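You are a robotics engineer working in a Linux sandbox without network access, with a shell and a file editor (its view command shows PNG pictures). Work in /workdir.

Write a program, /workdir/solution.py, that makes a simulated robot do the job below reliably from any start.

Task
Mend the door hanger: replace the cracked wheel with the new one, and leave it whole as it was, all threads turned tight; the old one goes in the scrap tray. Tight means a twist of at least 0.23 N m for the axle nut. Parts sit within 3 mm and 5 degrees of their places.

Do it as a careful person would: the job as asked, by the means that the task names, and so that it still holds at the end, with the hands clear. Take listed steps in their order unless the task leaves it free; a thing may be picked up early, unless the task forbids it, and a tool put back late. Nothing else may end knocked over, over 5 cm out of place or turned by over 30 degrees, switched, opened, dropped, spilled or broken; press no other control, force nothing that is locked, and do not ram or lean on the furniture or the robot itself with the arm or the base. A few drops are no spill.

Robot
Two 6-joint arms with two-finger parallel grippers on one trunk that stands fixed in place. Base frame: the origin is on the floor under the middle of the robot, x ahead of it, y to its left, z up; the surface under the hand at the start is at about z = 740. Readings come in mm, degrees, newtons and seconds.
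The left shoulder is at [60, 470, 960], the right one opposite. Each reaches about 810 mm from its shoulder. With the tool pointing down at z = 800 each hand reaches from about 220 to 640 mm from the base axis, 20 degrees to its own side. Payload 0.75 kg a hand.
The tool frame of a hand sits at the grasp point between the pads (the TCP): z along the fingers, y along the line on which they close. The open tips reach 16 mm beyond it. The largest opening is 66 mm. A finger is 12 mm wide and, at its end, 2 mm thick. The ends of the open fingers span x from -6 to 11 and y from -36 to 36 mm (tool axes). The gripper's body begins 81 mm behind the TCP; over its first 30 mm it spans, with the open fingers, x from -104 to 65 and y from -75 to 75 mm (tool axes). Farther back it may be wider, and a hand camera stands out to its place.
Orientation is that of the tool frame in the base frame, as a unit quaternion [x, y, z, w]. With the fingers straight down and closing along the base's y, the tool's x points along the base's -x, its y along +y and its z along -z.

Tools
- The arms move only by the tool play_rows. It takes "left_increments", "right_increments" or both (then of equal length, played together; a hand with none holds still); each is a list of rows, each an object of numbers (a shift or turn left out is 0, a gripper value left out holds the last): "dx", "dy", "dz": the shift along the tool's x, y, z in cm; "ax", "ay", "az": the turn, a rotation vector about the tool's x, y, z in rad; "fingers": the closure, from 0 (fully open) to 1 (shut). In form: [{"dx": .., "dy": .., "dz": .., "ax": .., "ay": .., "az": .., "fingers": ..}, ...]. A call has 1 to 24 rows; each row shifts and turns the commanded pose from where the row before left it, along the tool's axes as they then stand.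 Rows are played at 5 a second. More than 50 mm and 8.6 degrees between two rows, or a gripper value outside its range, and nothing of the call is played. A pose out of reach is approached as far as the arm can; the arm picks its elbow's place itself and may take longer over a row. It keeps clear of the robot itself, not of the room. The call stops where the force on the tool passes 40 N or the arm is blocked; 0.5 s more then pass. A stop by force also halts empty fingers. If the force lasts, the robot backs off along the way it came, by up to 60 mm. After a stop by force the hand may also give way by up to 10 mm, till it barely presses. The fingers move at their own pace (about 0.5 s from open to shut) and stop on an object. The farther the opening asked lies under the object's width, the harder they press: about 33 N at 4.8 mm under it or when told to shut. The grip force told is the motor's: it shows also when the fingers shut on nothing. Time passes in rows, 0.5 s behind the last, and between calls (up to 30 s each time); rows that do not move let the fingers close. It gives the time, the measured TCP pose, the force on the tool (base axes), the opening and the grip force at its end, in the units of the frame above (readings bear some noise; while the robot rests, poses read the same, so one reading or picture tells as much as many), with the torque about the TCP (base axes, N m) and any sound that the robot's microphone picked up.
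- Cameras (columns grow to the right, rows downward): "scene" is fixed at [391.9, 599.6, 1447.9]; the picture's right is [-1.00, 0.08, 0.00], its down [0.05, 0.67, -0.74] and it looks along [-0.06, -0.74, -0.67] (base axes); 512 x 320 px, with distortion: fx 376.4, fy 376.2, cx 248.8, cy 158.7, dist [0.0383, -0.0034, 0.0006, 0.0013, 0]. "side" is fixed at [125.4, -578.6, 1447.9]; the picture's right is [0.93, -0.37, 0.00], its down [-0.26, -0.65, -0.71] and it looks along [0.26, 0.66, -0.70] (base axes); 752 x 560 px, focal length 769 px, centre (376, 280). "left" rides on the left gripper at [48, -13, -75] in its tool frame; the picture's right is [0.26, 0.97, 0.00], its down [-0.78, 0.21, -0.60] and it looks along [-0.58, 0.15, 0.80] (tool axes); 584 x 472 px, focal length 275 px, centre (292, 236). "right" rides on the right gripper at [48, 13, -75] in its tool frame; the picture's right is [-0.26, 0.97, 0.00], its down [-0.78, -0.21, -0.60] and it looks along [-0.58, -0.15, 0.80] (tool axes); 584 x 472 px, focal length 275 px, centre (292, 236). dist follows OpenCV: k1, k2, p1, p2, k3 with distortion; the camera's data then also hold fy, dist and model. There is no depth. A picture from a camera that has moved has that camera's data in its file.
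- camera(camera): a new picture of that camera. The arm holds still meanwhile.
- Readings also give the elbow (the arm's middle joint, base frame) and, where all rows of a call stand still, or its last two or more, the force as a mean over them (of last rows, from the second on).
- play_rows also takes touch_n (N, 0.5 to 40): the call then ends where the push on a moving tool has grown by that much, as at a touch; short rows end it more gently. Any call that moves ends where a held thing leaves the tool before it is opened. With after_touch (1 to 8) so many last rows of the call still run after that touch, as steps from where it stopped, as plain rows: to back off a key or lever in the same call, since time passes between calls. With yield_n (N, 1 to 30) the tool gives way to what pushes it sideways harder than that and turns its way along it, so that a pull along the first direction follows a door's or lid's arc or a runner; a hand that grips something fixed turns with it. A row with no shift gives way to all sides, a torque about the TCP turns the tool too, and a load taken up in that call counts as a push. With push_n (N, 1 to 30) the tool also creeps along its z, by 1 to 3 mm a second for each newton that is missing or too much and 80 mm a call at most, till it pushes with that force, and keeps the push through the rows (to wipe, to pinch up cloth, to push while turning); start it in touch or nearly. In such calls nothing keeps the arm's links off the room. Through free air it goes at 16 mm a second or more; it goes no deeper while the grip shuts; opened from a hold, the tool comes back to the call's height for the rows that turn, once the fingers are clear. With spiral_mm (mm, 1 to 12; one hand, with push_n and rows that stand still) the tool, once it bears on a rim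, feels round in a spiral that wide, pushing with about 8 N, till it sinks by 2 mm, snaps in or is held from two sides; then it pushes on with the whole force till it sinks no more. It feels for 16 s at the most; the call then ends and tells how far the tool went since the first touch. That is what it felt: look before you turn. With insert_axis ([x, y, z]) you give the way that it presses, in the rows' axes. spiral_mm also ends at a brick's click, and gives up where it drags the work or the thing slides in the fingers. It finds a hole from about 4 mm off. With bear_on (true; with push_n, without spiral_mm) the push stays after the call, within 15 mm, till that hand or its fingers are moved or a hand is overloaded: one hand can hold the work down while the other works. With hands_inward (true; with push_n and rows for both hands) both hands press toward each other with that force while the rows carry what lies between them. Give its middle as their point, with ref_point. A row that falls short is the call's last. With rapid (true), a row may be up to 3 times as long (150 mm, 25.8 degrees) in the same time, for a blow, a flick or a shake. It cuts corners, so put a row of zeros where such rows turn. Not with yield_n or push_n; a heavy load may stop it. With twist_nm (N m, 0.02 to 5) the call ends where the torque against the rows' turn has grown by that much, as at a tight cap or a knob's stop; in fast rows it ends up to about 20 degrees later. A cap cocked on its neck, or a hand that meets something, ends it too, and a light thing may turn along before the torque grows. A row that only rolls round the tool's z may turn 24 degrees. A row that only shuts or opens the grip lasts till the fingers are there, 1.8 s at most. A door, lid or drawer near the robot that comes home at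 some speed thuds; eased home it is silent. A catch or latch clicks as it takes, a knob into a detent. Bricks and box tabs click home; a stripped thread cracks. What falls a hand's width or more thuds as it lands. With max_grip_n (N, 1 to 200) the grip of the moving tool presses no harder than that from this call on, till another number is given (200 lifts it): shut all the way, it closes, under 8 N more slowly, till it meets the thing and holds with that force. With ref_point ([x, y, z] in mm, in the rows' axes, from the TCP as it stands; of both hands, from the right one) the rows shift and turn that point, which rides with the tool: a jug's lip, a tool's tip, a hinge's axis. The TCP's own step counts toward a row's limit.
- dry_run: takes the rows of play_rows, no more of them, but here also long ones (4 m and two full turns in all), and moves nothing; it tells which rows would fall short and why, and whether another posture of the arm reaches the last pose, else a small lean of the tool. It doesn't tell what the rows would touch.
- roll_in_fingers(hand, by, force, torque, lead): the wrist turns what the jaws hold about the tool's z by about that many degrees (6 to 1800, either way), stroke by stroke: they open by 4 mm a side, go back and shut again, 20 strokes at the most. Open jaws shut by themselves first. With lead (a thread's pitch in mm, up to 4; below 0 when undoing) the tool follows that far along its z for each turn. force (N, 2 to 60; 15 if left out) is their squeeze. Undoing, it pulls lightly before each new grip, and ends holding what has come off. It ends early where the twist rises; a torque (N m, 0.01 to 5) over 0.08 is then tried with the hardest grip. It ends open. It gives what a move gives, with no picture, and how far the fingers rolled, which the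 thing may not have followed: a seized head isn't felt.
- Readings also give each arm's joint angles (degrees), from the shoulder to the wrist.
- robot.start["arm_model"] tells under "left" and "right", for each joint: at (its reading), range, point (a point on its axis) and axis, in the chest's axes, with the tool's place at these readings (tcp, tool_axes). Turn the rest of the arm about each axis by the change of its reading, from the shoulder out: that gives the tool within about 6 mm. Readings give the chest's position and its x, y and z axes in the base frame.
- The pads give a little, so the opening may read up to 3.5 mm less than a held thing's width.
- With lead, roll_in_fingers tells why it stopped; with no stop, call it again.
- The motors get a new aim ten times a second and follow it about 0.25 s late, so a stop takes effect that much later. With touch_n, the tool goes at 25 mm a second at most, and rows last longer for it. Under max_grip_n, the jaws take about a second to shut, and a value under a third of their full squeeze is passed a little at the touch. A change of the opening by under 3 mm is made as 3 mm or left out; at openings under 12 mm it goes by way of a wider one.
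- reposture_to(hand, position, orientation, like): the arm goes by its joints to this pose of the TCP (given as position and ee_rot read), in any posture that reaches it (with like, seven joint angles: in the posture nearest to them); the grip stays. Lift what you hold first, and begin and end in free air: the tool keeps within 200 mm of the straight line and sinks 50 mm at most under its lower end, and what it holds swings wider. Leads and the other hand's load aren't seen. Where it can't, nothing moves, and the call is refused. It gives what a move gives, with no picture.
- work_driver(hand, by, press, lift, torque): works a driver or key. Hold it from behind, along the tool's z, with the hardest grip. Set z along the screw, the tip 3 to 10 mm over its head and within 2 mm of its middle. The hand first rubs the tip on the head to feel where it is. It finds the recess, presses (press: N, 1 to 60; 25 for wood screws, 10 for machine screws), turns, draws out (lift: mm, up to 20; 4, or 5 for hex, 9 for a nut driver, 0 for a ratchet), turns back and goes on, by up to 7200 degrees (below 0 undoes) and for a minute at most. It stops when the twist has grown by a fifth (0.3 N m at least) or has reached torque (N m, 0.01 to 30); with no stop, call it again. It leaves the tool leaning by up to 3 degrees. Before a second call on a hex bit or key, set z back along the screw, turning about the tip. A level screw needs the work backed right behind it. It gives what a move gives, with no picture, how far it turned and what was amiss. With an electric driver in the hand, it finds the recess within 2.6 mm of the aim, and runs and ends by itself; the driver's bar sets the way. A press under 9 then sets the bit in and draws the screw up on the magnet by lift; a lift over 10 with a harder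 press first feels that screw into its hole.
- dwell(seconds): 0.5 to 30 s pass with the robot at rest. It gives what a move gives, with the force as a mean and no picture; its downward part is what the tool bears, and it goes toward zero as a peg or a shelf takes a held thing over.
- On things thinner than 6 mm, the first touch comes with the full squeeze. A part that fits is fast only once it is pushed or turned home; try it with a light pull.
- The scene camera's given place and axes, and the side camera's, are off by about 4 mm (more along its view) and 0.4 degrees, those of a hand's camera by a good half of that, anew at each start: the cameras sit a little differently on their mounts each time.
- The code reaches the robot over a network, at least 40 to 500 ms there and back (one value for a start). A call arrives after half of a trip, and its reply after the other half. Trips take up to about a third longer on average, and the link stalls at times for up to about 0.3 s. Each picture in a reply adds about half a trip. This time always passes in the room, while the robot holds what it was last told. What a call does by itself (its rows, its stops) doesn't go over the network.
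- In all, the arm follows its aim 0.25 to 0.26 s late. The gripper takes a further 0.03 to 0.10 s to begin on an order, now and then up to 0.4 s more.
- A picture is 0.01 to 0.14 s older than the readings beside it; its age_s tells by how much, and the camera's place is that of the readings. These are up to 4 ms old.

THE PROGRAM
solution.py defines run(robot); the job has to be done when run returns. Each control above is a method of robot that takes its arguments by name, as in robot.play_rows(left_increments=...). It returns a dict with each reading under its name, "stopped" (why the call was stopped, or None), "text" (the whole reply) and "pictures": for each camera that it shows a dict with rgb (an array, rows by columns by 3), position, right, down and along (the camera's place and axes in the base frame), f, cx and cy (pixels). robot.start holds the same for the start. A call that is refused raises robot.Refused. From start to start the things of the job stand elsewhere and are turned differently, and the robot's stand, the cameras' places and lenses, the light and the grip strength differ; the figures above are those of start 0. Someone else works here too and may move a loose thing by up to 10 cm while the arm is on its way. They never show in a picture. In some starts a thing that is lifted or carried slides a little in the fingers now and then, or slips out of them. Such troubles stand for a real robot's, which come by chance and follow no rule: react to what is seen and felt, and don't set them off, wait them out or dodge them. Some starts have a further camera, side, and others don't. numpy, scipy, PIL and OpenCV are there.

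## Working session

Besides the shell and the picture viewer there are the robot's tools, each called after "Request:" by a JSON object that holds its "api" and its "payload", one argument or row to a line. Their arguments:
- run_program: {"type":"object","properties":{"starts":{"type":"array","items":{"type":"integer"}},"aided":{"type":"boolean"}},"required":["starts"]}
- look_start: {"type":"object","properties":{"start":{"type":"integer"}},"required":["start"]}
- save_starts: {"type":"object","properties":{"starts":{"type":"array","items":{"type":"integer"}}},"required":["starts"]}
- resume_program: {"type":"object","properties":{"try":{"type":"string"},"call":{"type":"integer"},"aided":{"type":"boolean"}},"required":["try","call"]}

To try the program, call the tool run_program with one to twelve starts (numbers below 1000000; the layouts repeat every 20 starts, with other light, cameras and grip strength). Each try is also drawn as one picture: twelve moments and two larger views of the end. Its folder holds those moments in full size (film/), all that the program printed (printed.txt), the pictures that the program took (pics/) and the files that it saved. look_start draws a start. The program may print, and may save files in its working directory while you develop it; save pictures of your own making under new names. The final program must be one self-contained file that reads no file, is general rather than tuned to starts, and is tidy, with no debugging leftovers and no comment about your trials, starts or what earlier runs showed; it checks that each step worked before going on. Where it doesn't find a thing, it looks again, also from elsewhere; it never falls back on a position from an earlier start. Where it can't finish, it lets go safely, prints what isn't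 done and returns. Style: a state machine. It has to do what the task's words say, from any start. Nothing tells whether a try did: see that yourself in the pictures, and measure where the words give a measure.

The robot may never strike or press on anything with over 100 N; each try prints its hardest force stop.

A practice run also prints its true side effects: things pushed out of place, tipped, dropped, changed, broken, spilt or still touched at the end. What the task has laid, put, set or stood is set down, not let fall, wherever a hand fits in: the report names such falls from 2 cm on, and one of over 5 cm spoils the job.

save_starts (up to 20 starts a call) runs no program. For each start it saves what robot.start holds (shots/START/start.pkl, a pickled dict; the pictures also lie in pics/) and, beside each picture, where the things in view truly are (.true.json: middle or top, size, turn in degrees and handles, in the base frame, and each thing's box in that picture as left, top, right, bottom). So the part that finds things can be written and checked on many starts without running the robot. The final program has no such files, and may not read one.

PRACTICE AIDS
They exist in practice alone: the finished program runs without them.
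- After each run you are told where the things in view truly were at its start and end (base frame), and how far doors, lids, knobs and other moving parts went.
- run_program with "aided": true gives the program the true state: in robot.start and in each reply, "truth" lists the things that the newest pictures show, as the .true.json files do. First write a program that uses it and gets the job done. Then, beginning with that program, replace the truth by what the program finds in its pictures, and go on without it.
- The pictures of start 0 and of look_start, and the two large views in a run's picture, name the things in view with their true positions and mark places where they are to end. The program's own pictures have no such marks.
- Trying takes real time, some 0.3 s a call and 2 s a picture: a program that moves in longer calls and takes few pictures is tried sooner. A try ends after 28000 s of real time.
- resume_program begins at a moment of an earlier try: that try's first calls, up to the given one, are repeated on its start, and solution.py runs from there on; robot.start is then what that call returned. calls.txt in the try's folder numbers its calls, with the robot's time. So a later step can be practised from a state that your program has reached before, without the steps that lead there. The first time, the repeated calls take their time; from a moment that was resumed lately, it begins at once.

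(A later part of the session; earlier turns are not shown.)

```bash
cd /workdir; cat > summ.py <<'E'
import json,pickle,glob
for s in range(20):
    d=pickle.load(open(f'shots/{s}/start.pkl','rb'))
    th={}
    for f in glob.glob(f'shots/{s}/pics/*.true.json'):
        for t in json.load(open(f))['things']:
            th[(t['name'],tuple(t.get('centre',t.get('top'))))]=t
    print('==',s,d['left_position'],d['right_position'],d['chest position'],list(d['pictures']),[ (c,p['rgb'].shape,round(p['f'])) for c,p in d['pictures'].items()], d['pictures']['scene']['position'])
    for (n,c),t in sorted(th.items()):
        if any(k in n for k in ['wheel','cheek','axle','scrap tray','hanger','spacer','spanner','wrench','wash','bush']): print('   ',n,c,t['size'],t['yaw'])
    print('    others:',sorted(set(n for n,c in th)))
E
python3 summ.py
```

```text
== 0 [341.1, 95.6, 981.5] [308.4, -174.7, 1099.3] [0.0, -0.2, 960.3] ['scene', 'right', 'left', 'side'] [('scene', (320, 512, 3), 376), ('right', (472, 584, 3), 275), ('left', (472, 584, 3), 275), ('side', (560, 752, 3), 769)] [ 391.9  599.6 1447.9]
    axle nut (470.0, -209.0, 826.0) [17.0, 20.0, 8.0] -90.0
    axle nut (470.0, -145.0, 826.0) [17.0, 20.0, 8.0] -90.0
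    cheek plate (470.0, -177.0, 818.0) [100.0, 36.0, 8.0] -90.0
    cracked wheel (470.0, -145.0, 794.0) [56.0, 56.0, 22.0] -90.0
    drill bushing (480.0, 259.0, 763.0) [32.0, 30.0, 37.0] 0.0
    hanger strap (470.0, -93.0, 801.0) [275.0, 40.0, 61.0] -90.0
    new wheel (397.0, -204.0, 751.0) [56.0, 56.0, 22.0] 19.0
    scrap tray (355.0, 138.0, 754.0) [110.0, 100.0, 28.0] -96.0
    thick washer (270.0, 305.0, 744.0) [25.0, 24.0, 8.0] 0.0
    others: ['axle nut', 'brass liner', 'cheek plate', 'cracked wheel', 'drill bushing', 'hanger strap', 'new wheel', 'scrap', 'scrap tray', 'star knob', 'stop pin', 'thick washer', 'thumb nut']
== 1 [372.0, 191.1, 1026.1] [314.8, -162.2, 1068.4] [0.1, -0.1, 960.0] ['scene', 'right', 'left', 'side'] [('scene', (320, 512, 3), 366), ('right', (472, 584, 3), 275), ('left', (472, 584, 3), 275), ('side', (560, 752, 3), 769)] [ 273.6  -31.7 1714. ]
    axle nut (470.0, -109.0, 826.0) [17.0, 20.0, 8.0] -90.0
    axle nut (470.0, -45.0, 826.0) [17.0, 20.0, 8.0] -90.0
    cheek plate (470.0, -77.0, 818.0) [100.0, 36.0, 8.0] -90.0
    combination spanner (354.0, -53.0, 757.0) [215.0, 39.0, 11.0] -87.0
    cracked wheel (470.0, -45.0, 794.0) [56.0, 56.0, 22.0] -90.0
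    drill bushing (480.0, 359.0, 763.0) [32.0, 30.0, 37.0] 0.0
    hanger strap (470.0, 7.0, 801.0) [275.0, 40.0, 61.0] -90.0
    new wheel (310.0, -262.0, 751.0) [56.0, 56.0, 22.0] -91.0
    scrap tray (326.0, 188.0, 754.0) [110.0, 100.0, 28.0] -117.0
    spanner rest (354.0, -53.0, 747.0) [112.0, 48.0, 14.0] -87.0
    others: ['axle nut', 'brass liner', 'cheek plate', 'combination spanner', 'cracked wheel', 'drill bushing', 'hanger strap', 'new wheel', 'scrap', 'scrap tray', 'spanner rest', 'star knob', 'stop pin', 'thumb nut']
== 2 [322.3, 147.1, 1019.4] [261.7, -124.7, 1080.4] [-0.3, -0.2, 960.0] ['scene', 'right', 'left', 'side'] [('scene', (320, 512, 3), 432), ('right', (472, 584, 3), 275), ('left', (472, 584, 3), 275), ('side', (560, 752, 3), 709)] [ 133.3  -36.6 1741.8]
    axle nut (470.0, -109.0, 826.0) [17.0, 20.0, 8.0] -90.0
    axle nut (470.0, -45.0, 826.0) [17.0, 20.0, 8.0] -90.0
    cheek plate (470.0, -77.0, 818.0) [100.0, 36.0, 8.0] -90.0
    combination spanner (315.0, -94.0, 757.0) [215.0, 39.0, 11.0] -109.0
    cracked wheel (470.0, -45.0, 794.0) [56.0, 56.0, 22.0] -90.0
    drill bushing (480.0, 359.0, 763.0) [32.0, 30.0, 37.0] 0.0
    hanger strap (470.0, 7.0, 801.0) [275.0, 40.0, 61.0] -90.0
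    new wheel (418.0, -280.0, 751.0) [56.0, 56.0, 22.0] -167.0
    scrap tray (358.0, 241.0, 754.0) [110.0, 100.0, 28.0] -79.0
    spanner rest (315.0, -94.0, 747.0) [112.0, 48.0, 14.0] -109.0
    thick washer (270.0, 405.0, 744.0) [25.0, 24.0, 8.0] 0.0
    others: ['axle nut', 'brass liner', 'cheek plate', 'combination spanner', 'cracked wheel', 'drill bushing', 'hanger strap', 'new wheel', 'scrap', 'scrap tray', 'spanner rest', 'star knob', 'thick washer', 'thumb nut']
== 3 [271.2, 103.9, 1075.0] [323.8, -144.3, 1056.7] [0.1, 0.1, 960.0] ['scene', 'right', 'left', 'side'] [('scene', (320, 512, 3), 363), ('right', (472, 584, 3), 275), ('left', (472, 584, 3), 275), ('side', (560, 752, 3), 726)] [  84.8 -506.6 1640.3]
    axle nut (520.0, -159.0, 826.0) [17.0, 20.0, 8.0] -90.0
    axle nut (520.0, -95.0, 826.0) [17.0, 20.0, 8.0] -90.0
    cheek plate (520.0, -127.0, 818.0) [100.0, 36.0, 8.0] -90.0
    combination spanner (417.0, -112.0, 757.0) [215.0, 39.0, 11.0] -64.0
    cracked wheel (520.0, -95.0, 794.0) [56.0, 56.0, 22.0] -90.0
    hanger strap (520.0, -43.0, 801.0) [275.0, 40.0, 61.0] -90.0
    new wheel (416.0, -343.0, 751.0) [56.0, 56.0, 22.0] -125.0
    scrap tray (334.0, 152.0, 754.0) [110.0, 100.0, 28.0] -71.0
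    spanner rest (416.0, -113.0, 747.0) [112.0, 48.0, 14.0] -64.0
    thick washer (320.0, 355.0, 744.0) [25.0, 24.0, 8.0] 0.0
    others: ['axle nut', 'brass liner', 'cheek plate', 'combination spanner', 'cracked wheel', 'hanger strap', 'new wheel', 'nylon liner', 'scrap', 'scrap tray', 'spanner rest', 'star knob', 'thick washer', 'thumb nut']
== 4 [331.2, 125.1, 1030.4] [339.4, -99.5, 1011.3] [0.1, 0.2, 960.0] ['scene', 'right', 'left', 'side'] [('scene', (320, 512, 3), 390), ('right', (472, 584, 3), 275), ('left', (472, 584, 3), 275), ('side', (560, 752, 3), 696)] [ 273.4   43.4 1727.5]
    axle nut (470.0, -109.0, 826.0) [17.0, 20.0, 8.0] -90.0
    axle nut (470.0, -45.0, 826.0) [17.0, 20.0, 8.0] -90.0
    cheek plate (470.0, -77.0, 818.0) [100.0, 36.0, 8.0] -90.0
    combination spanner (341.0, -79.0, 757.0) [215.0, 39.0, 11.0] -80.0
    cracked wheel (470.0, -45.0, 794.0) [56.0, 56.0, 22.0] -90.0
    drill bushing (480.0, 359.0, 763.0) [32.0, 30.0, 37.0] 0.0
    hanger strap (470.0, 7.0, 801.0) [275.0, 40.0, 61.0] -90.0
    new wheel (575.0, 32.0, 751.0) [56.0, 56.0, 22.0] 74.0
    scrap tray (354.0, 218.0, 754.0) [110.0, 100.0, 28.0] -66.0
    spanner rest (341.0, -79.0, 747.0) [112.0, 48.0, 14.0] -80.0
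    others: ['axle nut', 'brass collar', 'brass liner', 'cheek plate', 'combination spanner', 'cracked wheel', 'drill bushing', 'hanger strap', 'new wheel', 'nylon liner', 'scrap', 'scrap tray', 'spanner rest', 'star knob', 'thumb nut']
== 5 [327.3, 136.0, 1041.9] [332.5, -121.9, 1034.0] [0.0, -0.1, 960.1] ['scene', 'right', 'left', 'side'] [('scene', (320, 512, 3), 367), ('right', (472, 584, 3), 275), ('left', (472, 584, 3), 275), ('side', (560, 752, 3), 769)] [ 230.5   31.9 1721.1]
    axle nut (470.0, -109.0, 826.0) [17.0, 20.0, 8.0] -90.0
    axle nut (470.0, -45.0, 826.0) [17.0, 20.0, 8.0] -90.0
    cheek plate (470.0, -77.0, 818.0) [100.0, 36.0, 8.0] -90.0
    combination spanner (314.0, -70.0, 757.0) [215.0, 39.0, 11.0] -90.0
    cracked wheel (470.0, -45.0, 794.0) [56.0, 56.0, 22.0] -90.0
    drill bushing (480.0, 359.0, 763.0) [32.0, 30.0, 37.0] 0.0
    hanger strap (470.0, 7.0, 801.0) [275.0, 40.0, 61.0] -90.0
    new wheel (560.0, -69.0, 751.0) [56.0, 56.0, 22.0] -178.0
    scrap tray (356.0, 138.0, 754.0) [110.0, 100.0, 28.0] -114.0
    spanner rest (314.0, -70.0, 747.0) [112.0, 48.0, 14.0] -90.0
    others: ['axle nut', 'bolt guide', 'brass liner', 'cheek plate', 'combination spanner', 'cracked wheel', 'drill bushing', 'hanger strap', 'new wheel', 'nylon liner', 'scrap', 'scrap tray', 'spanner rest', 'star knob', 'thumb nut']
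== 6 [273.3, 97.6, 1062.8] [383.2, -166.6, 982.1] [0.1, 0.0, 960.0] ['scene', 'right', 'left', 'side'] [('scene', (320, 512, 3), 427), ('right', (472, 584, 3), 275), ('left', (472, 584, 3), 275), ('side', (560, 752, 3), 676)] [ 130.8  -51.7 1696. ]
    axle nut (470.0, -109.0, 826.0) [17.0, 20.0, 8.0] -90.0
    axle nut (470.0, -45.0, 826.0) [17.0, 20.0, 8.0] -90.0
    cheek plate (470.0, -77.0, 818.0) [100.0, 36.0, 8.0] -90.0
    combination spanner (356.0, -43.0, 757.0) [215.0, 39.0, 11.0] -60.0
    cracked wheel (470.0, -45.0, 794.0) [56.0, 56.0, 22.0] -90.0
    hanger strap (470.0, 7.0, 801.0) [275.0, 40.0, 61.0] -90.0
    new wheel (322.0, -224.0, 751.0) [56.0, 56.0, 22.0] 172.0
    scrap tray (369.0, 194.0, 754.0) [110.0, 100.0, 28.0] -99.0
    spanner rest (356.0, -43.0, 747.0) [112.0, 48.0, 14.0] -60.0
    others: ['axle nut', 'bolt guide', 'cheek plate', 'combination spanner', 'cracked wheel', 'hanger strap', 'leaflet', 'new wheel', 'nylon liner', 'scrap', 'scrap tray', 'spanner rest', 'thumb nut']
== 7 [280.5, 75.2, 1065.5] [359.8, -213.6, 1067.0] [0.0, -0.0, 960.0] ['scene', 'right', 'left', 'side'] [('scene', (320, 512, 3), 362), ('right', (472, 584, 3), 275), ('left', (472, 584, 3), 275), ('side', (560, 752, 3), 769)] [ 174.5   30.2 1716.2]
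    axle nut (470.0, -209.0, 826.0) [17.0, 20.0, 8.0] -90.0
    axle nut (470.0, -145.0, 826.0) [17.0, 20.0, 8.0] -90.0
    cheek plate (470.0, -177.0, 818.0) [100.0, 36.0, 8.0] -90.0
    combination spanner (360.0, -154.0, 757.0) [215.0, 39.0, 11.0] -71.0
    cracked wheel (470.0, -145.0, 794.0) [56.0, 56.0, 22.0] -90.0
    drill bushing (480.0, 259.0, 763.0) [32.0, 30.0, 37.0] 0.0
    hanger strap (470.0, -93.0, 801.0) [275.0, 40.0, 61.0] -90.0
    new wheel (400.0, -324.0, 751.0) [56.0, 56.0, 22.0] -95.0
    scrap tray (338.0, 113.0, 754.0) [110.0, 100.0, 28.0] -107.0
    spanner rest (360.0, -154.0, 747.0) [112.0, 48.0, 14.0] -71.0
    thick washer (270.0, 305.0, 744.0) [25.0, 24.0, 8.0] 0.0
    others: ['axle nut', 'brass collar', 'brass liner', 'cheek plate', 'combination spanner', 'cracked wheel', 'drill bushing', 'hanger strap', 'new wheel', 'scrap', 'scrap tray', 'spanner rest', 'star knob', 'thick washer', 'thumb nut']
== 8 [335.3, 114.4, 981.2] [266.7, -114.2, 1075.5] [-0.1, -0.1, 960.1] ['scene', 'right', 'left', 'side'] [('scene', (320, 512, 3), 432), ('right', (472, 584, 3), 275), ('left', (472, 584, 3), 275), ('side', (560, 752, 3), 755)] [ 177.4  -70.4 1751.1]
    axle nut (520.0, -159.0, 826.0) [17.0, 20.0, 8.0] -90.0
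    axle nut (520.0, -95.0, 826.0) [17.0, 20.0, 8.0] -90.0
    cheek plate (520.0, -127.0, 818.0) [100.0, 36.0, 8.0] -90.0
    combination spanner (355.0, -134.0, 757.0) [215.0, 39.0, 11.0] -72.0
    cracked wheel (520.0, -95.0, 794.0) [56.0, 56.0, 22.0] -90.0
    drill bushing (530.0, 309.0, 763.0) [32.0, 30.0, 37.0] 0.0
    hanger strap (520.0, -43.0, 801.0) [275.0, 40.0, 61.0] -90.0
    new wheel (460.0, -281.0, 751.0) [56.0, 56.0, 22.0] 172.0
    scrap tray (345.0, 119.0, 754.0) [110.0, 100.0, 28.0] -87.0
    spanner rest (355.0, -134.0, 747.0) [112.0, 48.0, 14.0] -72.0
    thick washer (320.0, 355.0, 744.0) [25.0, 24.0, 8.0] 0.0
    others: ['axle nut', 'brass liner', 'cheek plate', 'combination spanner', 'cracked wheel', 'drill bushing', 'hanger strap', 'new wheel', 'scrap', 'scrap tray', 'spanner rest', 'star knob', 'thick washer', 'thumb nut']
== 9 [283.2, 62.1, 1046.4] [310.2, -171.8, 1111.3] [-0.1, 0.0, 960.0] ['scene', 'right', 'left', 'side'] [('scene', (320, 512, 3), 432), ('right', (472, 584, 3), 275), ('left', (472, 584, 3), 275), ('side', (560, 752, 3), 769)] [ 358.1   99.4 1768.8]
    axle nut (520.0, -159.0, 826.0) [17.0, 20.0, 8.0] -90.0
    axle nut (520.0, -95.0, 826.0) [17.0, 20.0, 8.0] -90.0
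    cheek plate (520.0, -127.0, 818.0) [100.0, 36.0, 8.0] -90.0
    combination spanner (351.0, -87.0, 757.0) [215.0, 39.0, 11.0] -115.0
    cracked wheel (520.0, -95.0, 794.0) [56.0, 56.0, 22.0] -90.0
    drill bushing (530.0, 309.0, 763.0) [32.0, 30.0, 37.0] 0.0
    hanger strap (520.0, -43.0, 801.0) [275.0, 40.0, 61.0] -90.0
    new wheel (501.0, -270.0, 751.0) [56.0, 56.0, 22.0] 102.0
    scrap tray (331.0, 118.0, 754.0) [110.0, 100.0, 28.0] -95.0
    spanner rest (351.0, -87.0, 747.0) [112.0, 48.0, 14.0] -115.0
    thick washer (320.0, 355.0, 744.0) [25.0, 24.0, 8.0] 0.0
    others: ['axle nut', 'brass liner', 'cheek plate', 'combination spanner', 'cracked wheel', 'drill bushing', 'hanger strap', 'new wheel', 'scrap', 'scrap tray', 'spanner rest', 'star knob', 'thick washer', 'thumb nut']
== 10 [351.2, 45.9, 1014.2] [331.1, -255.2, 1103.7] [0.2, -0.1, 959.9] ['scene', 'right', 'left', 'side'] [('scene', (320, 512, 3), 343), ('right', (472, 584, 3), 275), ('left', (472, 584, 3), 275), ('side', (560, 752, 3), 769)] [ 131.4  -92.7 1707.9]
    axle nut (470.0, -209.0, 826.0) [17.0, 20.0, 8.0] -90.0
    axle nut (470.0, -145.0, 826.0) [17.0, 20.0, 8.0] -90.0
    cheek plate (470.0, -177.0, 818.0) [100.0, 36.0, 8.0] -90.0
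    combination spanner (305.0, -188.0, 757.0) [215.0, 39.0, 11.0] -103.0
    cracked wheel (470.0, -145.0, 794.0) [56.0, 56.0, 22.0] -90.0
    drill bushing (480.0, 259.0, 763.0) [32.0, 30.0, 37.0] 0.0
    hanger strap (470.0, -93.0, 801.0) [275.0, 40.0, 61.0] -90.0
    new wheel (290.0, -376.0, 751.0) [56.0, 56.0, 22.0] 120.0
    scrap tray (333.0, 82.0, 754.0) [110.0, 100.0, 28.0] -81.0
    spanner rest (305.0, -188.0, 747.0) [112.0, 48.0, 14.0] -103.0
    others: ['axle nut', 'brass liner', 'cheek plate', 'combination spanner', 'cracked wheel', 'drill bushing', 'hanger strap', 'new wheel', 'scrap', 'scrap tray', 'spanner rest', 'star knob', 'stop pin', 'thumb nut']
== 11 [282.1, 68.2, 1069.5] [264.1, -120.3, 1068.5] [-0.1, 0.1, 959.9] ['scene', 'right', 'left', 'side'] [('scene', (320, 512, 3), 358), ('right', (472, 584, 3), 275), ('left', (472, 584, 3), 275), ('side', (560, 752, 3), 695)] [ 182.1   29.2 1712.2]
    axle nut (520.0, -159.0, 826.0) [17.0, 20.0, 8.0] -90.0
    axle nut (520.0, -95.0, 826.0) [17.0, 20.0, 8.0] -90.0
    cheek plate (520.0, -127.0, 818.0) [100.0, 36.0, 8.0] -90.0
    combination spanner (327.0, -89.0, 757.0) [215.0, 39.0, 11.0] -72.0
    cracked wheel (520.0, -95.0, 794.0) [56.0, 56.0, 22.0] -90.0
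    hanger strap (520.0, -43.0, 801.0) [275.0, 40.0, 61.0] -90.0
    new wheel (439.0, -82.0, 751.0) [56.0, 56.0, 22.0] -112.0
    scrap tray (355.0, 127.0, 754.0) [110.0, 100.0, 28.0] -111.0
    spanner rest (327.0, -89.0, 747.0) [112.0, 48.0, 14.0] -73.0
    thick washer (320.0, 355.0, 744.0) [25.0, 24.0, 8.0] 0.0
    others: ['axle nut', 'brass liner', 'cheek plate', 'combination spanner', 'cracked wheel', 'hanger strap', 'new wheel', 'scrap', 'scrap tray', 'spanner rest', 'star knob', 'thick washer', 'thumb nut']
== 12 [333.1, 120.7, 1020.5] [304.2, -181.2, 1096.0] [0.0, 0.1, 960.1] ['scene', 'right', 'left', 'side'] [('scene', (320, 512, 3), 341), ('right', (472, 584, 3), 275), ('left', (472, 584, 3), 275), ('side', (560, 752, 3), 769)] [1.5860e+02 1.7000e+00 1.7046e+03]
    axle nut (520.0, -159.0, 826.0) [17.0, 20.0, 8.0] -90.0
    axle nut (520.0, -95.0, 826.0) [17.0, 20.0, 8.0] -90.0
    cheek plate (520.0, -127.0, 818.0) [100.0, 36.0, 8.0] -90.0
    combination spanner (410.0, -87.0, 757.0) [215.0, 39.0, 11.0] -85.0
    cracked wheel (520.0, -95.0, 794.0) [56.0, 56.0, 22.0] -90.0
    drill bushing (530.0, 309.0, 763.0) [32.0, 30.0, 37.0] 0.0
    hanger strap (520.0, -43.0, 801.0) [275.0, 40.0, 61.0] -90.0
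    new wheel (549.0, -229.0, 751.0) [56.0, 56.0, 22.0] 125.0
    scrap tray (381.0, 146.0, 754.0) [110.0, 100.0, 28.0] -63.0
    spanner rest (410.0, -88.0, 747.0) [112.0, 48.0, 14.0] -85.0
    thick washer (320.0, 355.0, 744.0) [25.0, 24.0, 8.0] 0.0
    others: ['axle nut', 'brass liner', 'cheek plate', 'combination spanner', 'cracked wheel', 'drill bushing', 'hanger strap', 'new wheel', 'scrap', 'scrap tray', 'spanner rest', 'star knob', 'thick washer', 'thumb nut']
== 13 [359.2, 281.7, 1045.8] [352.2, -35.5, 1016.6] [-0.0, 0.1, 959.9] ['scene', 'right', 'left', 'side'] [('scene', (320, 512, 3), 411), ('right', (472, 584, 3), 275), ('left', (472, 584, 3), 275), ('side', (560, 752, 3), 750)] [  82.7  113.8 1699.7]
    axle nut (470.0, -9.0, 826.0) [17.0, 20.0, 8.0] -90.0
    axle nut (470.0, 55.0, 826.0) [17.0, 20.0, 8.0] -90.0
    cheek plate (470.0, 23.0, 818.0) [100.0, 36.0, 8.0] -90.0
    combination spanner (315.0, 49.0, 757.0) [215.0, 39.0, 11.0] -104.0
    cracked wheel (470.0, 55.0, 794.0) [56.0, 56.0, 22.0] -90.0
    drill bushing (480.0, 459.0, 763.0) [32.0, 30.0, 37.0] 0.0
    hanger strap (470.0, 107.0, 801.0) [275.0, 40.0, 61.0] -90.0
    new wheel (442.0, -184.0, 751.0) [56.0, 56.0, 22.0] -95.0
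    scrap tray (344.0, 332.0, 754.0) [110.0, 100.0, 28.0] -91.0
    spanner rest (315.0, 49.0, 747.0) [112.0, 48.0, 14.0] -104.0
    others: ['axle nut', 'brass collar', 'brass liner', 'cheek plate', 'combination spanner', 'cracked wheel', 'drill bushing', 'hanger strap', 'new wheel', 'nylon liner', 'scrap', 'scrap tray', 'spanner rest', 'star knob', 'thumb nut']
== 14 [318.4, 155.0, 1035.0] [383.1, -166.8, 981.6] [0.1, 0.1, 960.2] ['scene', 'right', 'left', 'side'] [('scene', (320, 512, 3), 365), ('right', (472, 584, 3), 275), ('left', (472, 584, 3), 275), ('side', (560, 752, 3), 769)] [  79.1    7.4 1681.3]
    axle nut (470.0, -109.0, 826.0) [17.0, 20.0, 8.0] -90.0
    axle nut (470.0, -45.0, 826.0) [17.0, 20.0, 8.0] -90.0
    cheek plate (470.0, -77.0, 818.0) [100.0, 36.0, 8.0] -90.0
    combination spanner (348.0, -12.0, 757.0) [215.0, 39.0, 11.0] -101.0
    cracked wheel (470.0, -45.0, 794.0) [56.0, 56.0, 22.0] -90.0
    hanger strap (470.0, 7.0, 801.0) [275.0, 40.0, 61.0] -90.0
    new wheel (473.0, -272.0, 751.0) [56.0, 56.0, 22.0] -32.0
    scrap tray (336.0, 215.0, 754.0) [110.0, 100.0, 28.0] -58.0
    spanner rest (348.0, -12.0, 747.0) [112.0, 48.0, 14.0] -101.0
    others: ['axle nut', 'bolt guide', 'brass liner', 'cheek plate', 'combination spanner', 'cracked wheel', 'hanger strap', 'new wheel', 'nylon liner', 'scrap', 'scrap tray', 'spanner rest', 'star knob', 'thumb nut']
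== 15 [338.0, 106.2, 1027.9] [415.6, -232.2, 1006.1] [0.0, 0.1, 960.0] ['scene', 'right', 'left', 'side'] [('scene', (320, 512, 3), 373), ('right', (472, 584, 3), 275), ('left', (472, 584, 3), 275), ('side', (560, 752, 3), 769)] [ 194.3  -79.5 1735.2]
    axle nut (520.0, -159.0, 826.0) [17.0, 20.0, 8.0] -90.0
    axle nut (520.0, -95.0, 826.0) [17.0, 20.0, 8.0] -90.0
    cheek plate (520.0, -127.0, 818.0) [100.0, 36.0, 8.0] -90.0
    combination spanner (316.0, -76.0, 757.0) [215.0, 39.0, 11.0] -82.0
    cracked wheel (520.0, -95.0, 794.0) [56.0, 56.0, 22.0] -90.0
    hanger strap (520.0, -43.0, 801.0) [275.0, 40.0, 61.0] -90.0
    new wheel (472.0, -284.0, 751.0) [56.0, 56.0, 22.0] 120.0
    scrap tray (364.0, 123.0, 754.0) [110.0, 100.0, 28.0] -115.0
    spanner rest (316.0, -76.0, 747.0) [112.0, 48.0, 14.0] -82.0
    others: ['axle nut', 'bolt guide', 'brass liner', 'cheek plate', 'combination spanner', 'cracked wheel', 'hanger strap', 'new wheel', 'nylon liner', 'scrap', 'scrap tray', 'spanner rest', 'star knob', 'thumb nut']
== 16 [337.5, 107.9, 1023.3] [310.6, -170.5, 1068.3] [0.1, -0.1, 960.0] ['scene', 'right', 'left', 'side'] [('scene', (320, 512, 3), 432), ('right', (472, 584, 3), 275), ('left', (472, 584, 3), 275), ('side', (560, 752, 3), 693)] [  42.2 -515.5 1564.6]
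    axle nut (520.0, -159.0, 826.0) [17.0, 20.0, 8.0] -90.0
    axle nut (520.0, -95.0, 826.0) [17.0, 20.0, 8.0] -90.0
    cheek plate (520.0, -127.0, 818.0) [100.0, 36.0, 8.0] -90.0
    combination spanner (359.0, -90.0, 757.0) [215.0, 39.0, 11.0] -86.0
    cracked wheel (520.0, -95.0, 794.0) [56.0, 56.0, 22.0] -90.0
    drill bushing (530.0, 309.0, 763.0) [32.0, 30.0, 37.0] 0.0
    hanger strap (520.0, -43.0, 801.0) [275.0, 40.0, 61.0] -90.0
    new wheel (382.0, -321.0, 751.0) [56.0, 56.0, 22.0] 97.0
    scrap tray (348.0, 114.0, 754.0) [110.0, 100.0, 28.0] -87.0
    spanner rest (358.0, -90.0, 747.0) [112.0, 48.0, 14.0] -86.0
    thick washer (320.0, 355.0, 744.0) [25.0, 24.0, 8.0] 0.0
    others: ['axle nut', 'brass collar', 'brass liner', 'cheek plate', 'combination spanner', 'cracked wheel', 'drill bushing', 'hanger strap', 'new wheel', 'scrap', 'scrap tray', 'spanner rest', 'star knob', 'thick washer', 'thumb nut']
== 17 [285.2, 51.7, 1046.3] [357.3, -217.1, 1044.4] [0.1, 0.1, 960.2] ['scene', 'right', 'left', 'side'] [('scene', (320, 512, 3), 368), ('right', (472, 584, 3), 275), ('left', (472, 584, 3), 275), ('side', (560, 752, 3), 663)] [ 136.    83.7 1707.6]
    axle nut (470.0, -209.0, 826.0) [17.0, 20.0, 8.0] -90.0
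    axle nut (470.0, -145.0, 826.0) [17.0, 20.0, 8.0] -90.0
    cheek plate (470.0, -177.0, 818.0) [100.0, 36.0, 8.0] -90.0
    combination spanner (353.0, -180.0, 757.0) [215.0, 39.0, 11.0] -65.0
    cracked wheel (470.0, -145.0, 794.0) [56.0, 56.0, 22.0] -90.0
    drill bushing (480.0, 259.0, 763.0) [32.0, 30.0, 37.0] 0.0
    hanger strap (470.0, -93.0, 801.0) [275.0, 40.0, 61.0] -90.0
    new wheel (379.0, -395.0, 751.0) [56.0, 56.0, 22.0] -42.0
    scrap tray (400.0, 140.0, 754.0) [110.0, 100.0, 28.0] -62.0
    spanner rest (353.0, -180.0, 747.0) [112.0, 48.0, 14.0] -65.0
    thick washer (270.0, 305.0, 744.0) [25.0, 24.0, 8.0] 0.0
    others: ['axle nut', 'brass liner', 'cheek plate', 'combination spanner', 'cracked wheel', 'drill bushing', 'hanger strap', 'new wheel', 'nylon liner', 'scrap', 'scrap tray', 'spanner rest', 'star knob', 'thick washer', 'thumb nut']
== 18 [342.7, 89.7, 980.6] [378.0, -178.7, 981.9] [0.2, -0.1, 960.0] ['scene', 'right', 'left', 'side'] [('scene', (320, 512, 3), 400), ('right', (472, 584, 3), 275), ('left', (472, 584, 3), 275), ('side', (560, 752, 3), 696)] [ 306.9  764.4 1057.5]
    axle nut (520.0, -159.0, 826.0) [17.0, 20.0, 8.0] -90.0
    axle nut (520.0, -95.0, 826.0) [17.0, 20.0, 8.0] -90.0
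    cheek plate (520.0, -127.0, 818.0) [100.0, 36.0, 8.0] -90.0
    combination spanner (387.0, -103.0, 757.0) [215.0, 39.0, 11.0] -63.0
    cracked wheel (520.0, -95.0, 794.0) [56.0, 56.0, 22.0] -90.0
    hanger strap (520.0, -43.0, 801.0) [275.0, 40.0, 61.0] -90.0
    new wheel (471.0, -339.0, 751.0) [56.0, 56.0, 22.0] 75.0
    scrap tray (393.0, 175.0, 754.0) [110.0, 100.0, 28.0] -97.0
    spanner rest (387.0, -103.0, 747.0) [112.0, 48.0, 14.0] -63.0
    thick washer (320.0, 355.0, 744.0) [25.0, 24.0, 8.0] 0.0
    others: ['axle nut', 'brass collar', 'brass liner', 'cheek plate', 'combination spanner', 'cracked wheel', 'hanger strap', 'new wheel', 'nylon liner', 'scrap', 'scrap tray', 'spanner rest', 'star knob', 'thick washer', 'thumb nut']
== 19 [335.4, 113.3, 981.4] [330.3, -127.7, 1024.8] [-0.0, 0.2, 959.8] ['scene', 'right', 'left', 'side'] [('scene', (320, 512, 3), 352), ('right', (472, 584, 3), 275), ('left', (472, 584, 3), 275), ('side', (560, 752, 3), 769)] [  43.1   75.9 1677.6]
    axle nut (470.0, -109.0, 826.0) [17.0, 20.0, 8.0] -90.0
    axle nut (470.0, -45.0, 826.0) [17.0, 20.0, 8.0] -90.0
    cheek plate (470.0, -77.0, 818.0) [100.0, 36.0, 8.0] -90.0
    combination spanner (337.0, -20.0, 757.0) [215.0, 39.0, 11.0] -121.0
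    cracked wheel (470.0, -45.0, 794.0) [56.0, 56.0, 22.0] -90.0
    drill bushing (480.0, 359.0, 763.0) [32.0, 30.0, 37.0] 0.0
    hanger strap (470.0, 7.0, 801.0) [275.0, 40.0, 61.0] -90.0
    new wheel (417.0, -257.0, 751.0) [56.0, 56.0, 22.0] -170.0
    scrap tray (325.0, 168.0, 754.0) [110.0, 100.0, 28.0] -89.0
    spanner rest (337.0, -20.0, 747.0) [112.0, 48.0, 14.0] -121.0
    others: ['axle nut', 'brass collar', 'brass liner', 'cheek plate', 'combination spanner', 'cracked wheel', 'drill bushing', 'hanger strap', 'leaflet', 'new wheel', 'scrap', 'scrap tray', 'spanner rest', 'star knob', 'thumb nut']
```

```bash
cd /workdir; mkdir -p v; cat > mont.py <<'E'
import sys,cv2,numpy as np
def mont(files,cols,out,scale=1.0):
    ims=[cv2.imread(f) if isinstance(f,str) else f for f in files]
    if scale!=1: ims=[cv2.resize(i,None,fx=scale,fy=scale,interpolation=cv2.INTER_AREA if scale<1 else cv2.INTER_CUBIC) for i in ims]
    h=max(i.shape[0] for i in ims);w=max(i.shape[1] for i in ims)
    rows=(len(ims)+cols-1)//cols
    M=np.zeros((rows*h,cols*w,3),np.uint8)
    for k,i in enumerate(ims):
        M[k//cols*h:k//cols*h+i.shape[0],k%cols*w:k%cols*w+i.shape[1]]=i
    cv2.imwrite(out,M)
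if __name__=='__main__':
    mont(sys.argv[4:],int(sys.argv[2]),sys.argv[1],float(sys.argv[3]))
E
python3 mont.py v/a.png 2 1 shots/{1,2,4,5}/pics/000_side.png; python3 mont.py v/b.png 3 1 shots/{1,2,3,4,5,6,11,12,18}/pics/000_scene.png;  python3 mont.py v/c.png 3 1 shots/{4,5,6,11,12,18}/pics/000_right.png
```

```text
(no output)
```

View /workdir/v/a.png

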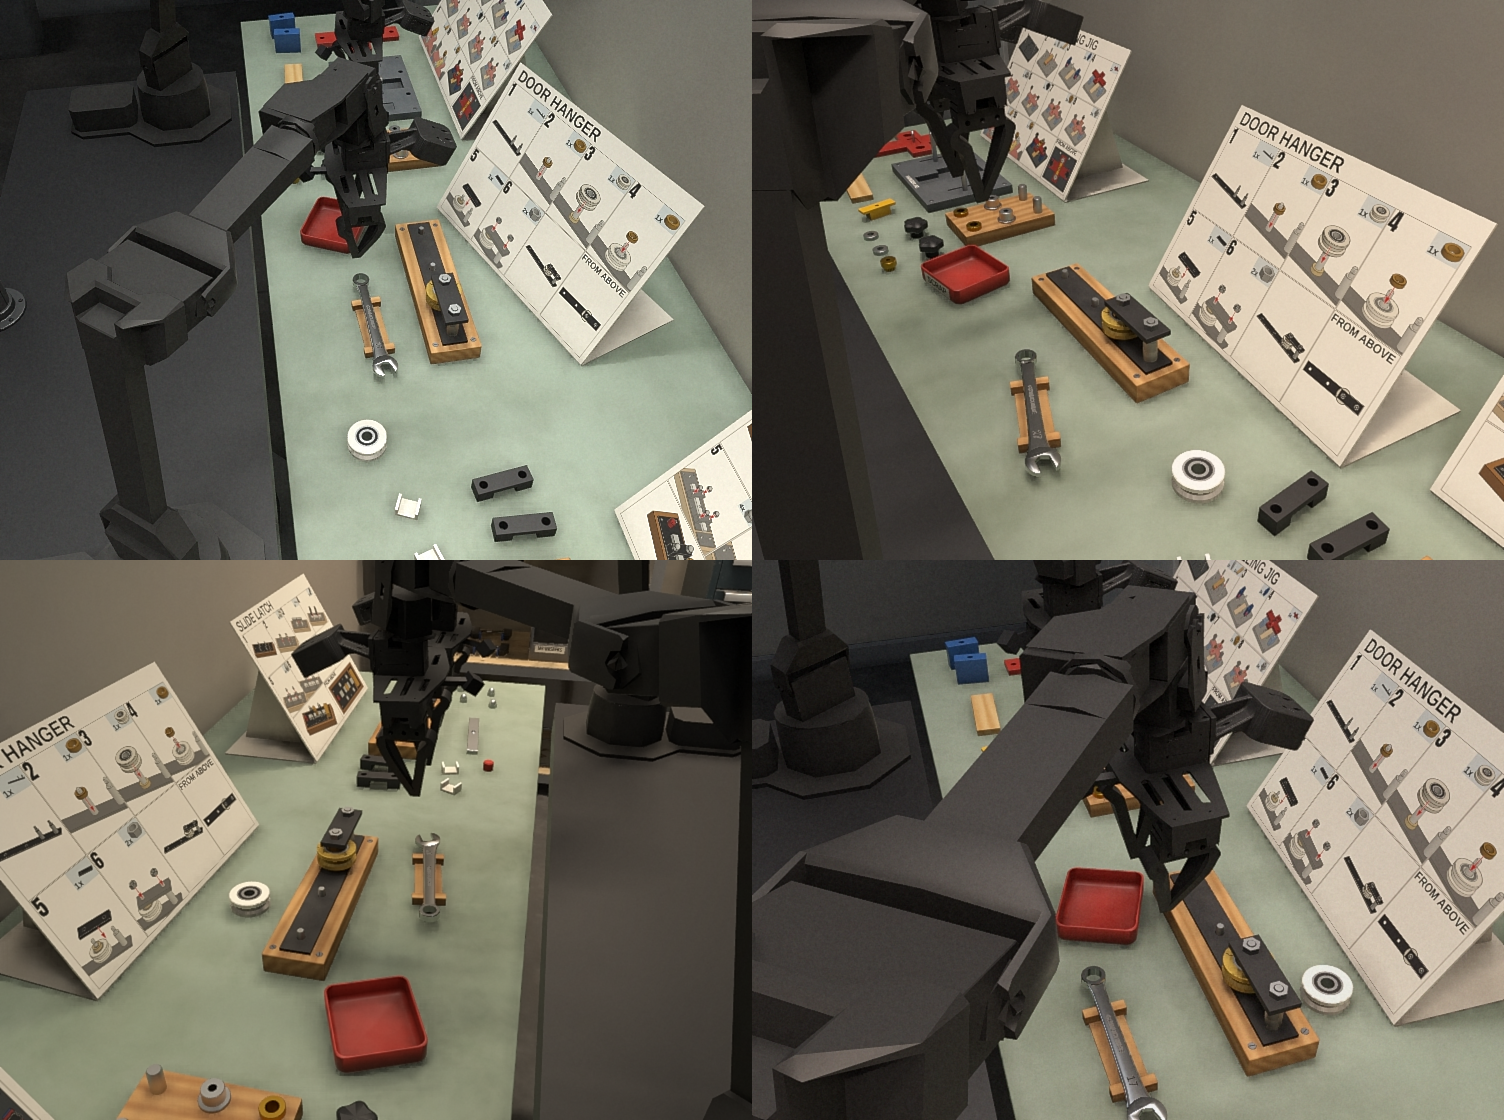

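View /workdir/v/b.png

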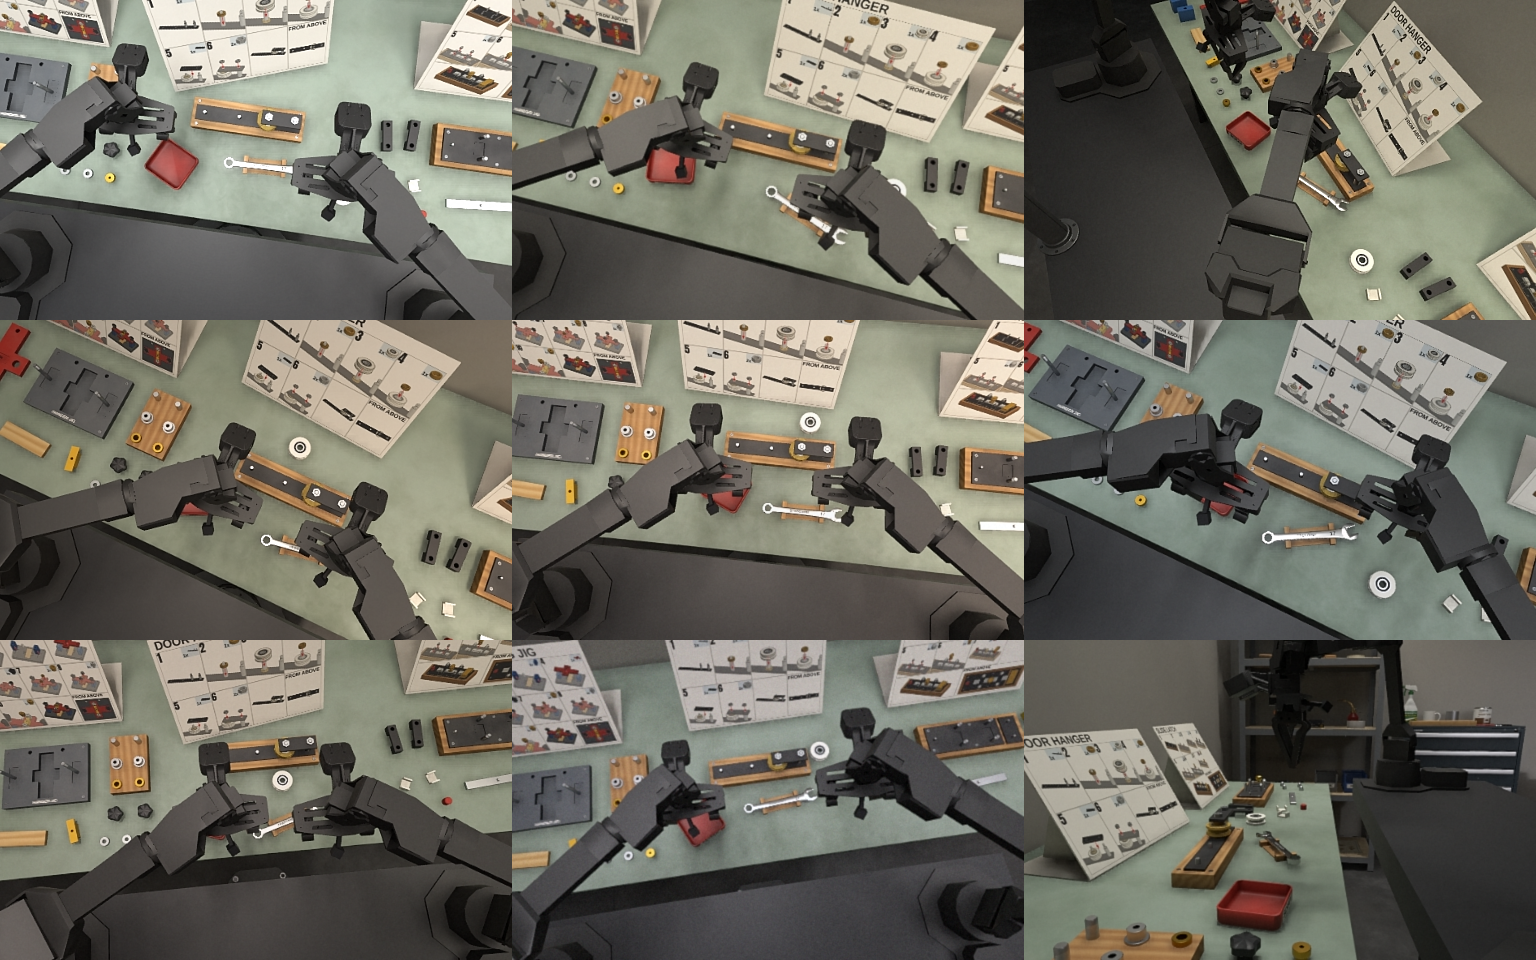

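View /workdir/v/c.png

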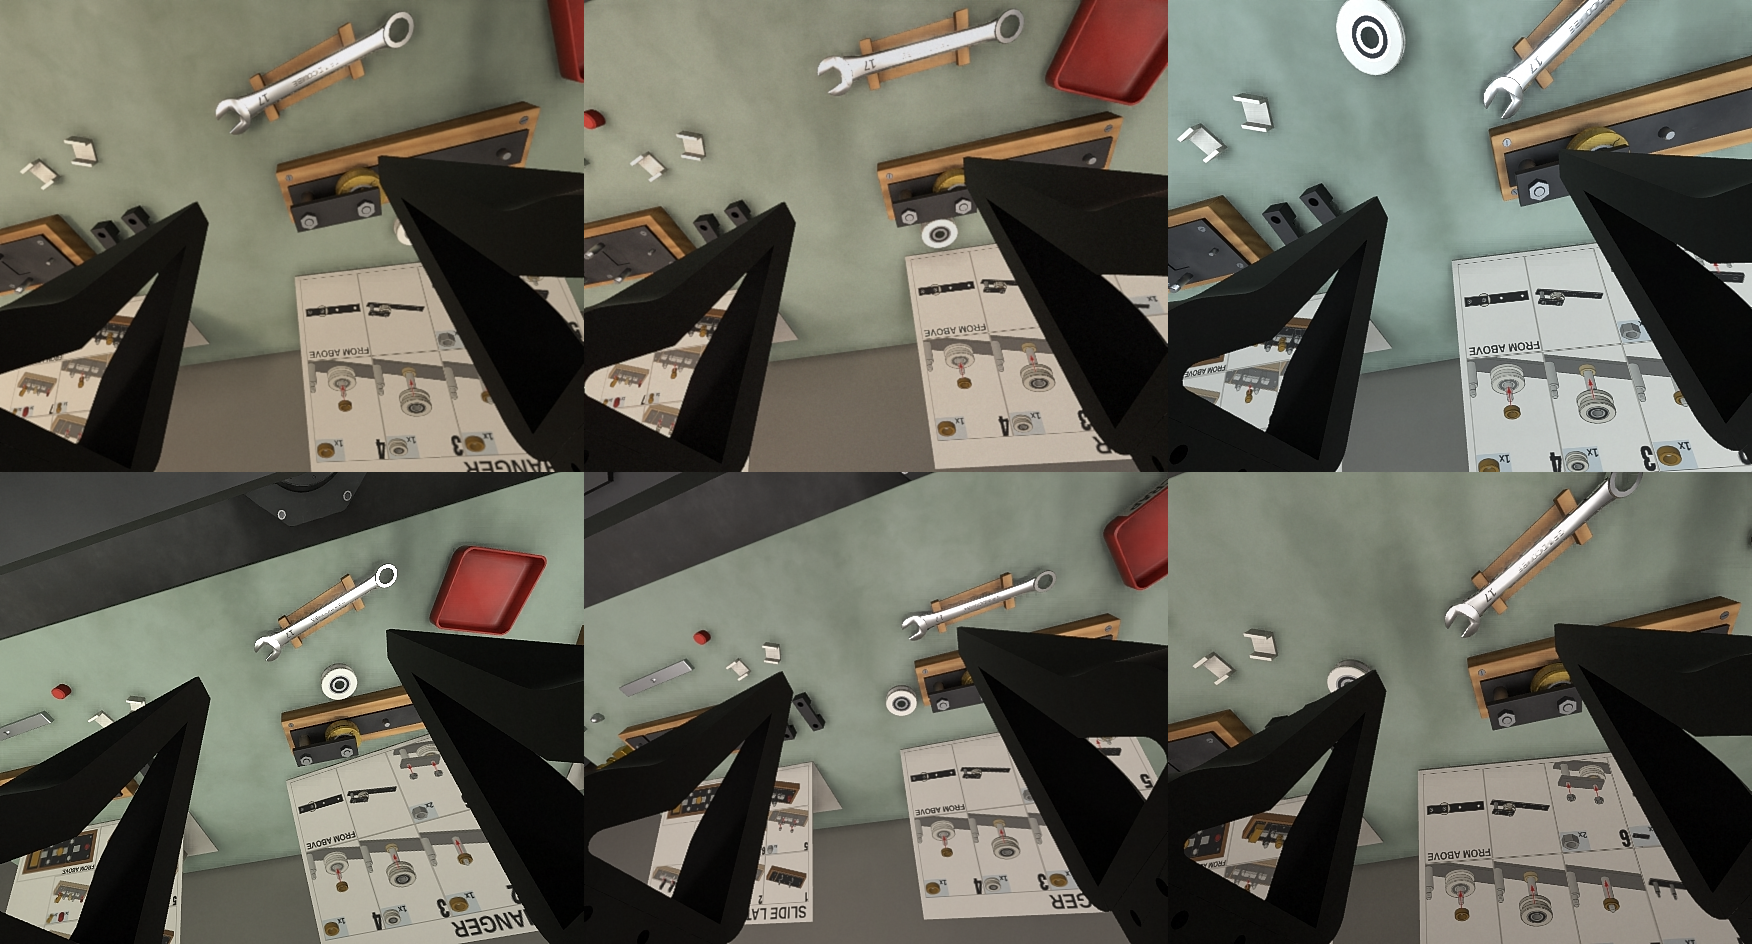

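```bash
cd /workdir; python3 -c "
import cv2,json,glob
i=cv2.imread('shots/2/pics/000_side.png')
cv2.imwrite('v/a.png',cv2.resize(i[90:480,260:752],None,fx=3,fy=3,interpolation=cv2.INTER_CUBIC))
seen={}
for s in range(20):
  for f in glob.glob(f'shots/{s}/pics/*.true.json'):
    for t in json.load(open(f))['things']:
        if t['name'] not in seen or t['name']=='leaflet':
            seen[t['name']]=1; print(s,t)
"
```

```text
0 {'name': 'new wheel', 'centre': [397.0, -204.0, 751.0], 'size': [56.0, 56.0, 22.0], 'yaw': 19.0, 'tilt': 0, 'foot_top_z': [740.0, 762.0], 'box': [456, 424, 512, 481]}
0 {'name': 'cheek plate', 'centre': [470.0, -177.0, 818.0], 'size': [100.0, 36.0, 8.0], 'yaw': -90.0, 'tilt': 0, 'foot_top_z': [814.0, 822.0], 'box': [502, 332, 583, 417]}
0 {'name': 'axle nut', 'centre': [470.0, -145.0, 826.0], 'size': [17.0, 20.0, 8.0], 'yaw': -90.0, 'tilt': 0, 'foot_top_z': [822.0, 830.0], 'box': [518, 336, 535, 355]}
0 {'name': 'cracked wheel', 'centre': [470.0, -145.0, 794.0], 'size': [56.0, 56.0, 22.0], 'yaw': -90.0, 'tilt': 0, 'foot_top_z': [783.0, 805.0], 'box': [495, 346, 532, 392]}
0 {'name': 'scrap', 'top': [355.0, 138.0, 744.0], 'size': [104.0, 94.0], 'yaw': -96.0}
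0 {'name': 'scrap tray', 'centre': [355.0, 138.0, 754.0], 'size': [110.0, 100.0, 28.0], 'yaw': -96.0, 'tilt': 0, 'foot_top_z': [740.0, 768.0], 'box': [304, 215, 381, 291]}
0 {'name': 'star knob', 'centre': [340.0, 249.0, 754.0], 'size': [41.0, 39.0, 28.0], 'yaw': 0.0, 'tilt': 0, 'foot_top_z': [740.0, 768.0]}
0 {'name': 'thumb nut', 'centre': [267.0, 242.0, 749.0], 'size': [25.0, 24.0, 18.0], 'yaw': 0.0, 'tilt': 0, 'foot_top_z': [740.0, 758.0]}
0 {'name': 'brass liner', 'centre': [420.0, 259.0, 762.0], 'size': [26.0, 25.0, 20.0], 'yaw': 0.0, 'tilt': 0, 'foot_top_z': [752.0, 772.0], 'box': [340, 175, 358, 190]}
0 {'name': 'drill bushing', 'centre': [480.0, 259.0, 763.0], 'size': [32.0, 30.0, 37.0], 'yaw': 0.0, 'tilt': 0, 'foot_top_z': [745.0, 782.0]}
0 {'name': 'hanger strap', 'centre': [470.0, -93.0, 801.0], 'size': [275.0, 40.0, 61.0], 'yaw': -90.0, 'tilt': 0, 'foot_top_z': [770.0, 831.0], 'box': [430, 262, 578, 446]}
0 {'name': 'thick washer', 'centre': [270.0, 305.0, 744.0], 'size': [25.0, 24.0, 8.0], 'yaw': 0.0, 'tilt': 0, 'foot_top_z': [740.0, 748.0]}
0 {'name': 'stop pin', 'centre': [540.0, 259.0, 772.0], 'size': [16.0, 16.0, 40.0], 'yaw': 0.0, 'tilt': 0, 'foot_top_z': [752.0, 792.0]}
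1 {'name': 'combination spanner', 'centre': [354.0, -53.0, 757.0], 'size': [215.0, 39.0, 11.0], 'yaw': -87.0, 'tilt': 2, 'foot_top_z': [750.0, 763.0], 'handles': [[353.0, -54.0, 757.0]], 'box': [353, 273, 398, 378]}
1 {'name': 'spanner rest', 'centre': [354.0, -53.0, 747.0], 'size': [112.0, 48.0, 14.0], 'yaw': -87.0, 'tilt': 0, 'foot_top_z': [740.0, 754.0], 'box': [351, 296, 395, 358]}
3 {'name': 'nylon liner', 'centre': [398.0, -420.0, 748.0], 'size': [24.0, 31.0, 16.0], 'yaw': -115.0, 'tilt': 0, 'foot_top_z': [740.0, 756.0], 'box': [562, 130, 588, 154]}
4 {'name': 'brass collar', 'centre': [470.0, -45.0, 809.0], 'size': [26.0, 25.0, 8.0], 'yaw': -90.0, 'tilt': 0, 'foot_top_z': [805.0, 813.0], 'box': [327, 287, 344, 292]}
5 {'name': 'bolt guide', 'centre': [480.0, -360.0, 751.0], 'size': [24.0, 80.0, 22.0], 'yaw': -84.0, 'tilt': 0, 'foot_top_z': [740.0, 762.0]}
6 {'name': 'leaflet', 'centre': [727.0, -36.0, 873.0], 'size': [420.0, 193.0, 265.0], 'yaw': -97.0, 'tilt': 0, 'foot_top_z': [740.0, 1005.0], 'box': [379, 270, 752, 560]}
6 {'name': 'leaflet', 'centre': [727.0, -36.0, 873.0], 'size': [420.0, 193.0, 265.0], 'yaw': -97.0, 'tilt': 0, 'foot_top_z': [740.0, 1005.0], 'box': [250, -7, 483, 149]}
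6 {'name': 'leaflet', 'centre': [727.0, -36.0, 873.0], 'size': [420.0, 193.0, 265.0], 'yaw': -97.0, 'tilt': 0, 'foot_top_z': [740.0, 1005.0], 'box': [284, 242, 584, 472]}
6 {'name': 'leaflet', 'centre': [727.0, -36.0, 873.0], 'size': [420.0, 193.0, 265.0], 'yaw': -97.0, 'tilt': 0, 'foot_top_z': [740.0, 1005.0], 'box': [27, 269, 287, 472]}
19 {'name': 'leaflet', 'centre': [637.0, 13.0, 873.0], 'size': [420.0, 193.0, 265.0], 'yaw': -95.0, 'tilt': 0, 'foot_top_z': [740.0, 1005.0], 'box': [408, 49, 720, 378]}
19 {'name': 'leaflet', 'centre': [637.0, 13.0, 873.0], 'size': [420.0, 193.0, 265.0], 'yaw': -95.0, 'tilt': 0, 'foot_top_z': [740.0, 1005.0], 'box': [123, -5, 300, 101]}
19 {'name': 'leaflet', 'centre': [637.0, 13.0, 873.0], 'size': [420.0, 193.0, 265.0], 'yaw': -95.0, 'tilt': 0, 'foot_top_z': [740.0, 1005.0], 'box': [269, 221, 584, 472]}
19 {'name': 'leaflet', 'centre': [637.0, 13.0, 873.0], 'size': [420.0, 193.0, 265.0], 'yaw': -95.0, 'tilt': 0, 'foot_top_z': [740.0, 1005.0], 'box': [0, 232, 333, 472]}
```

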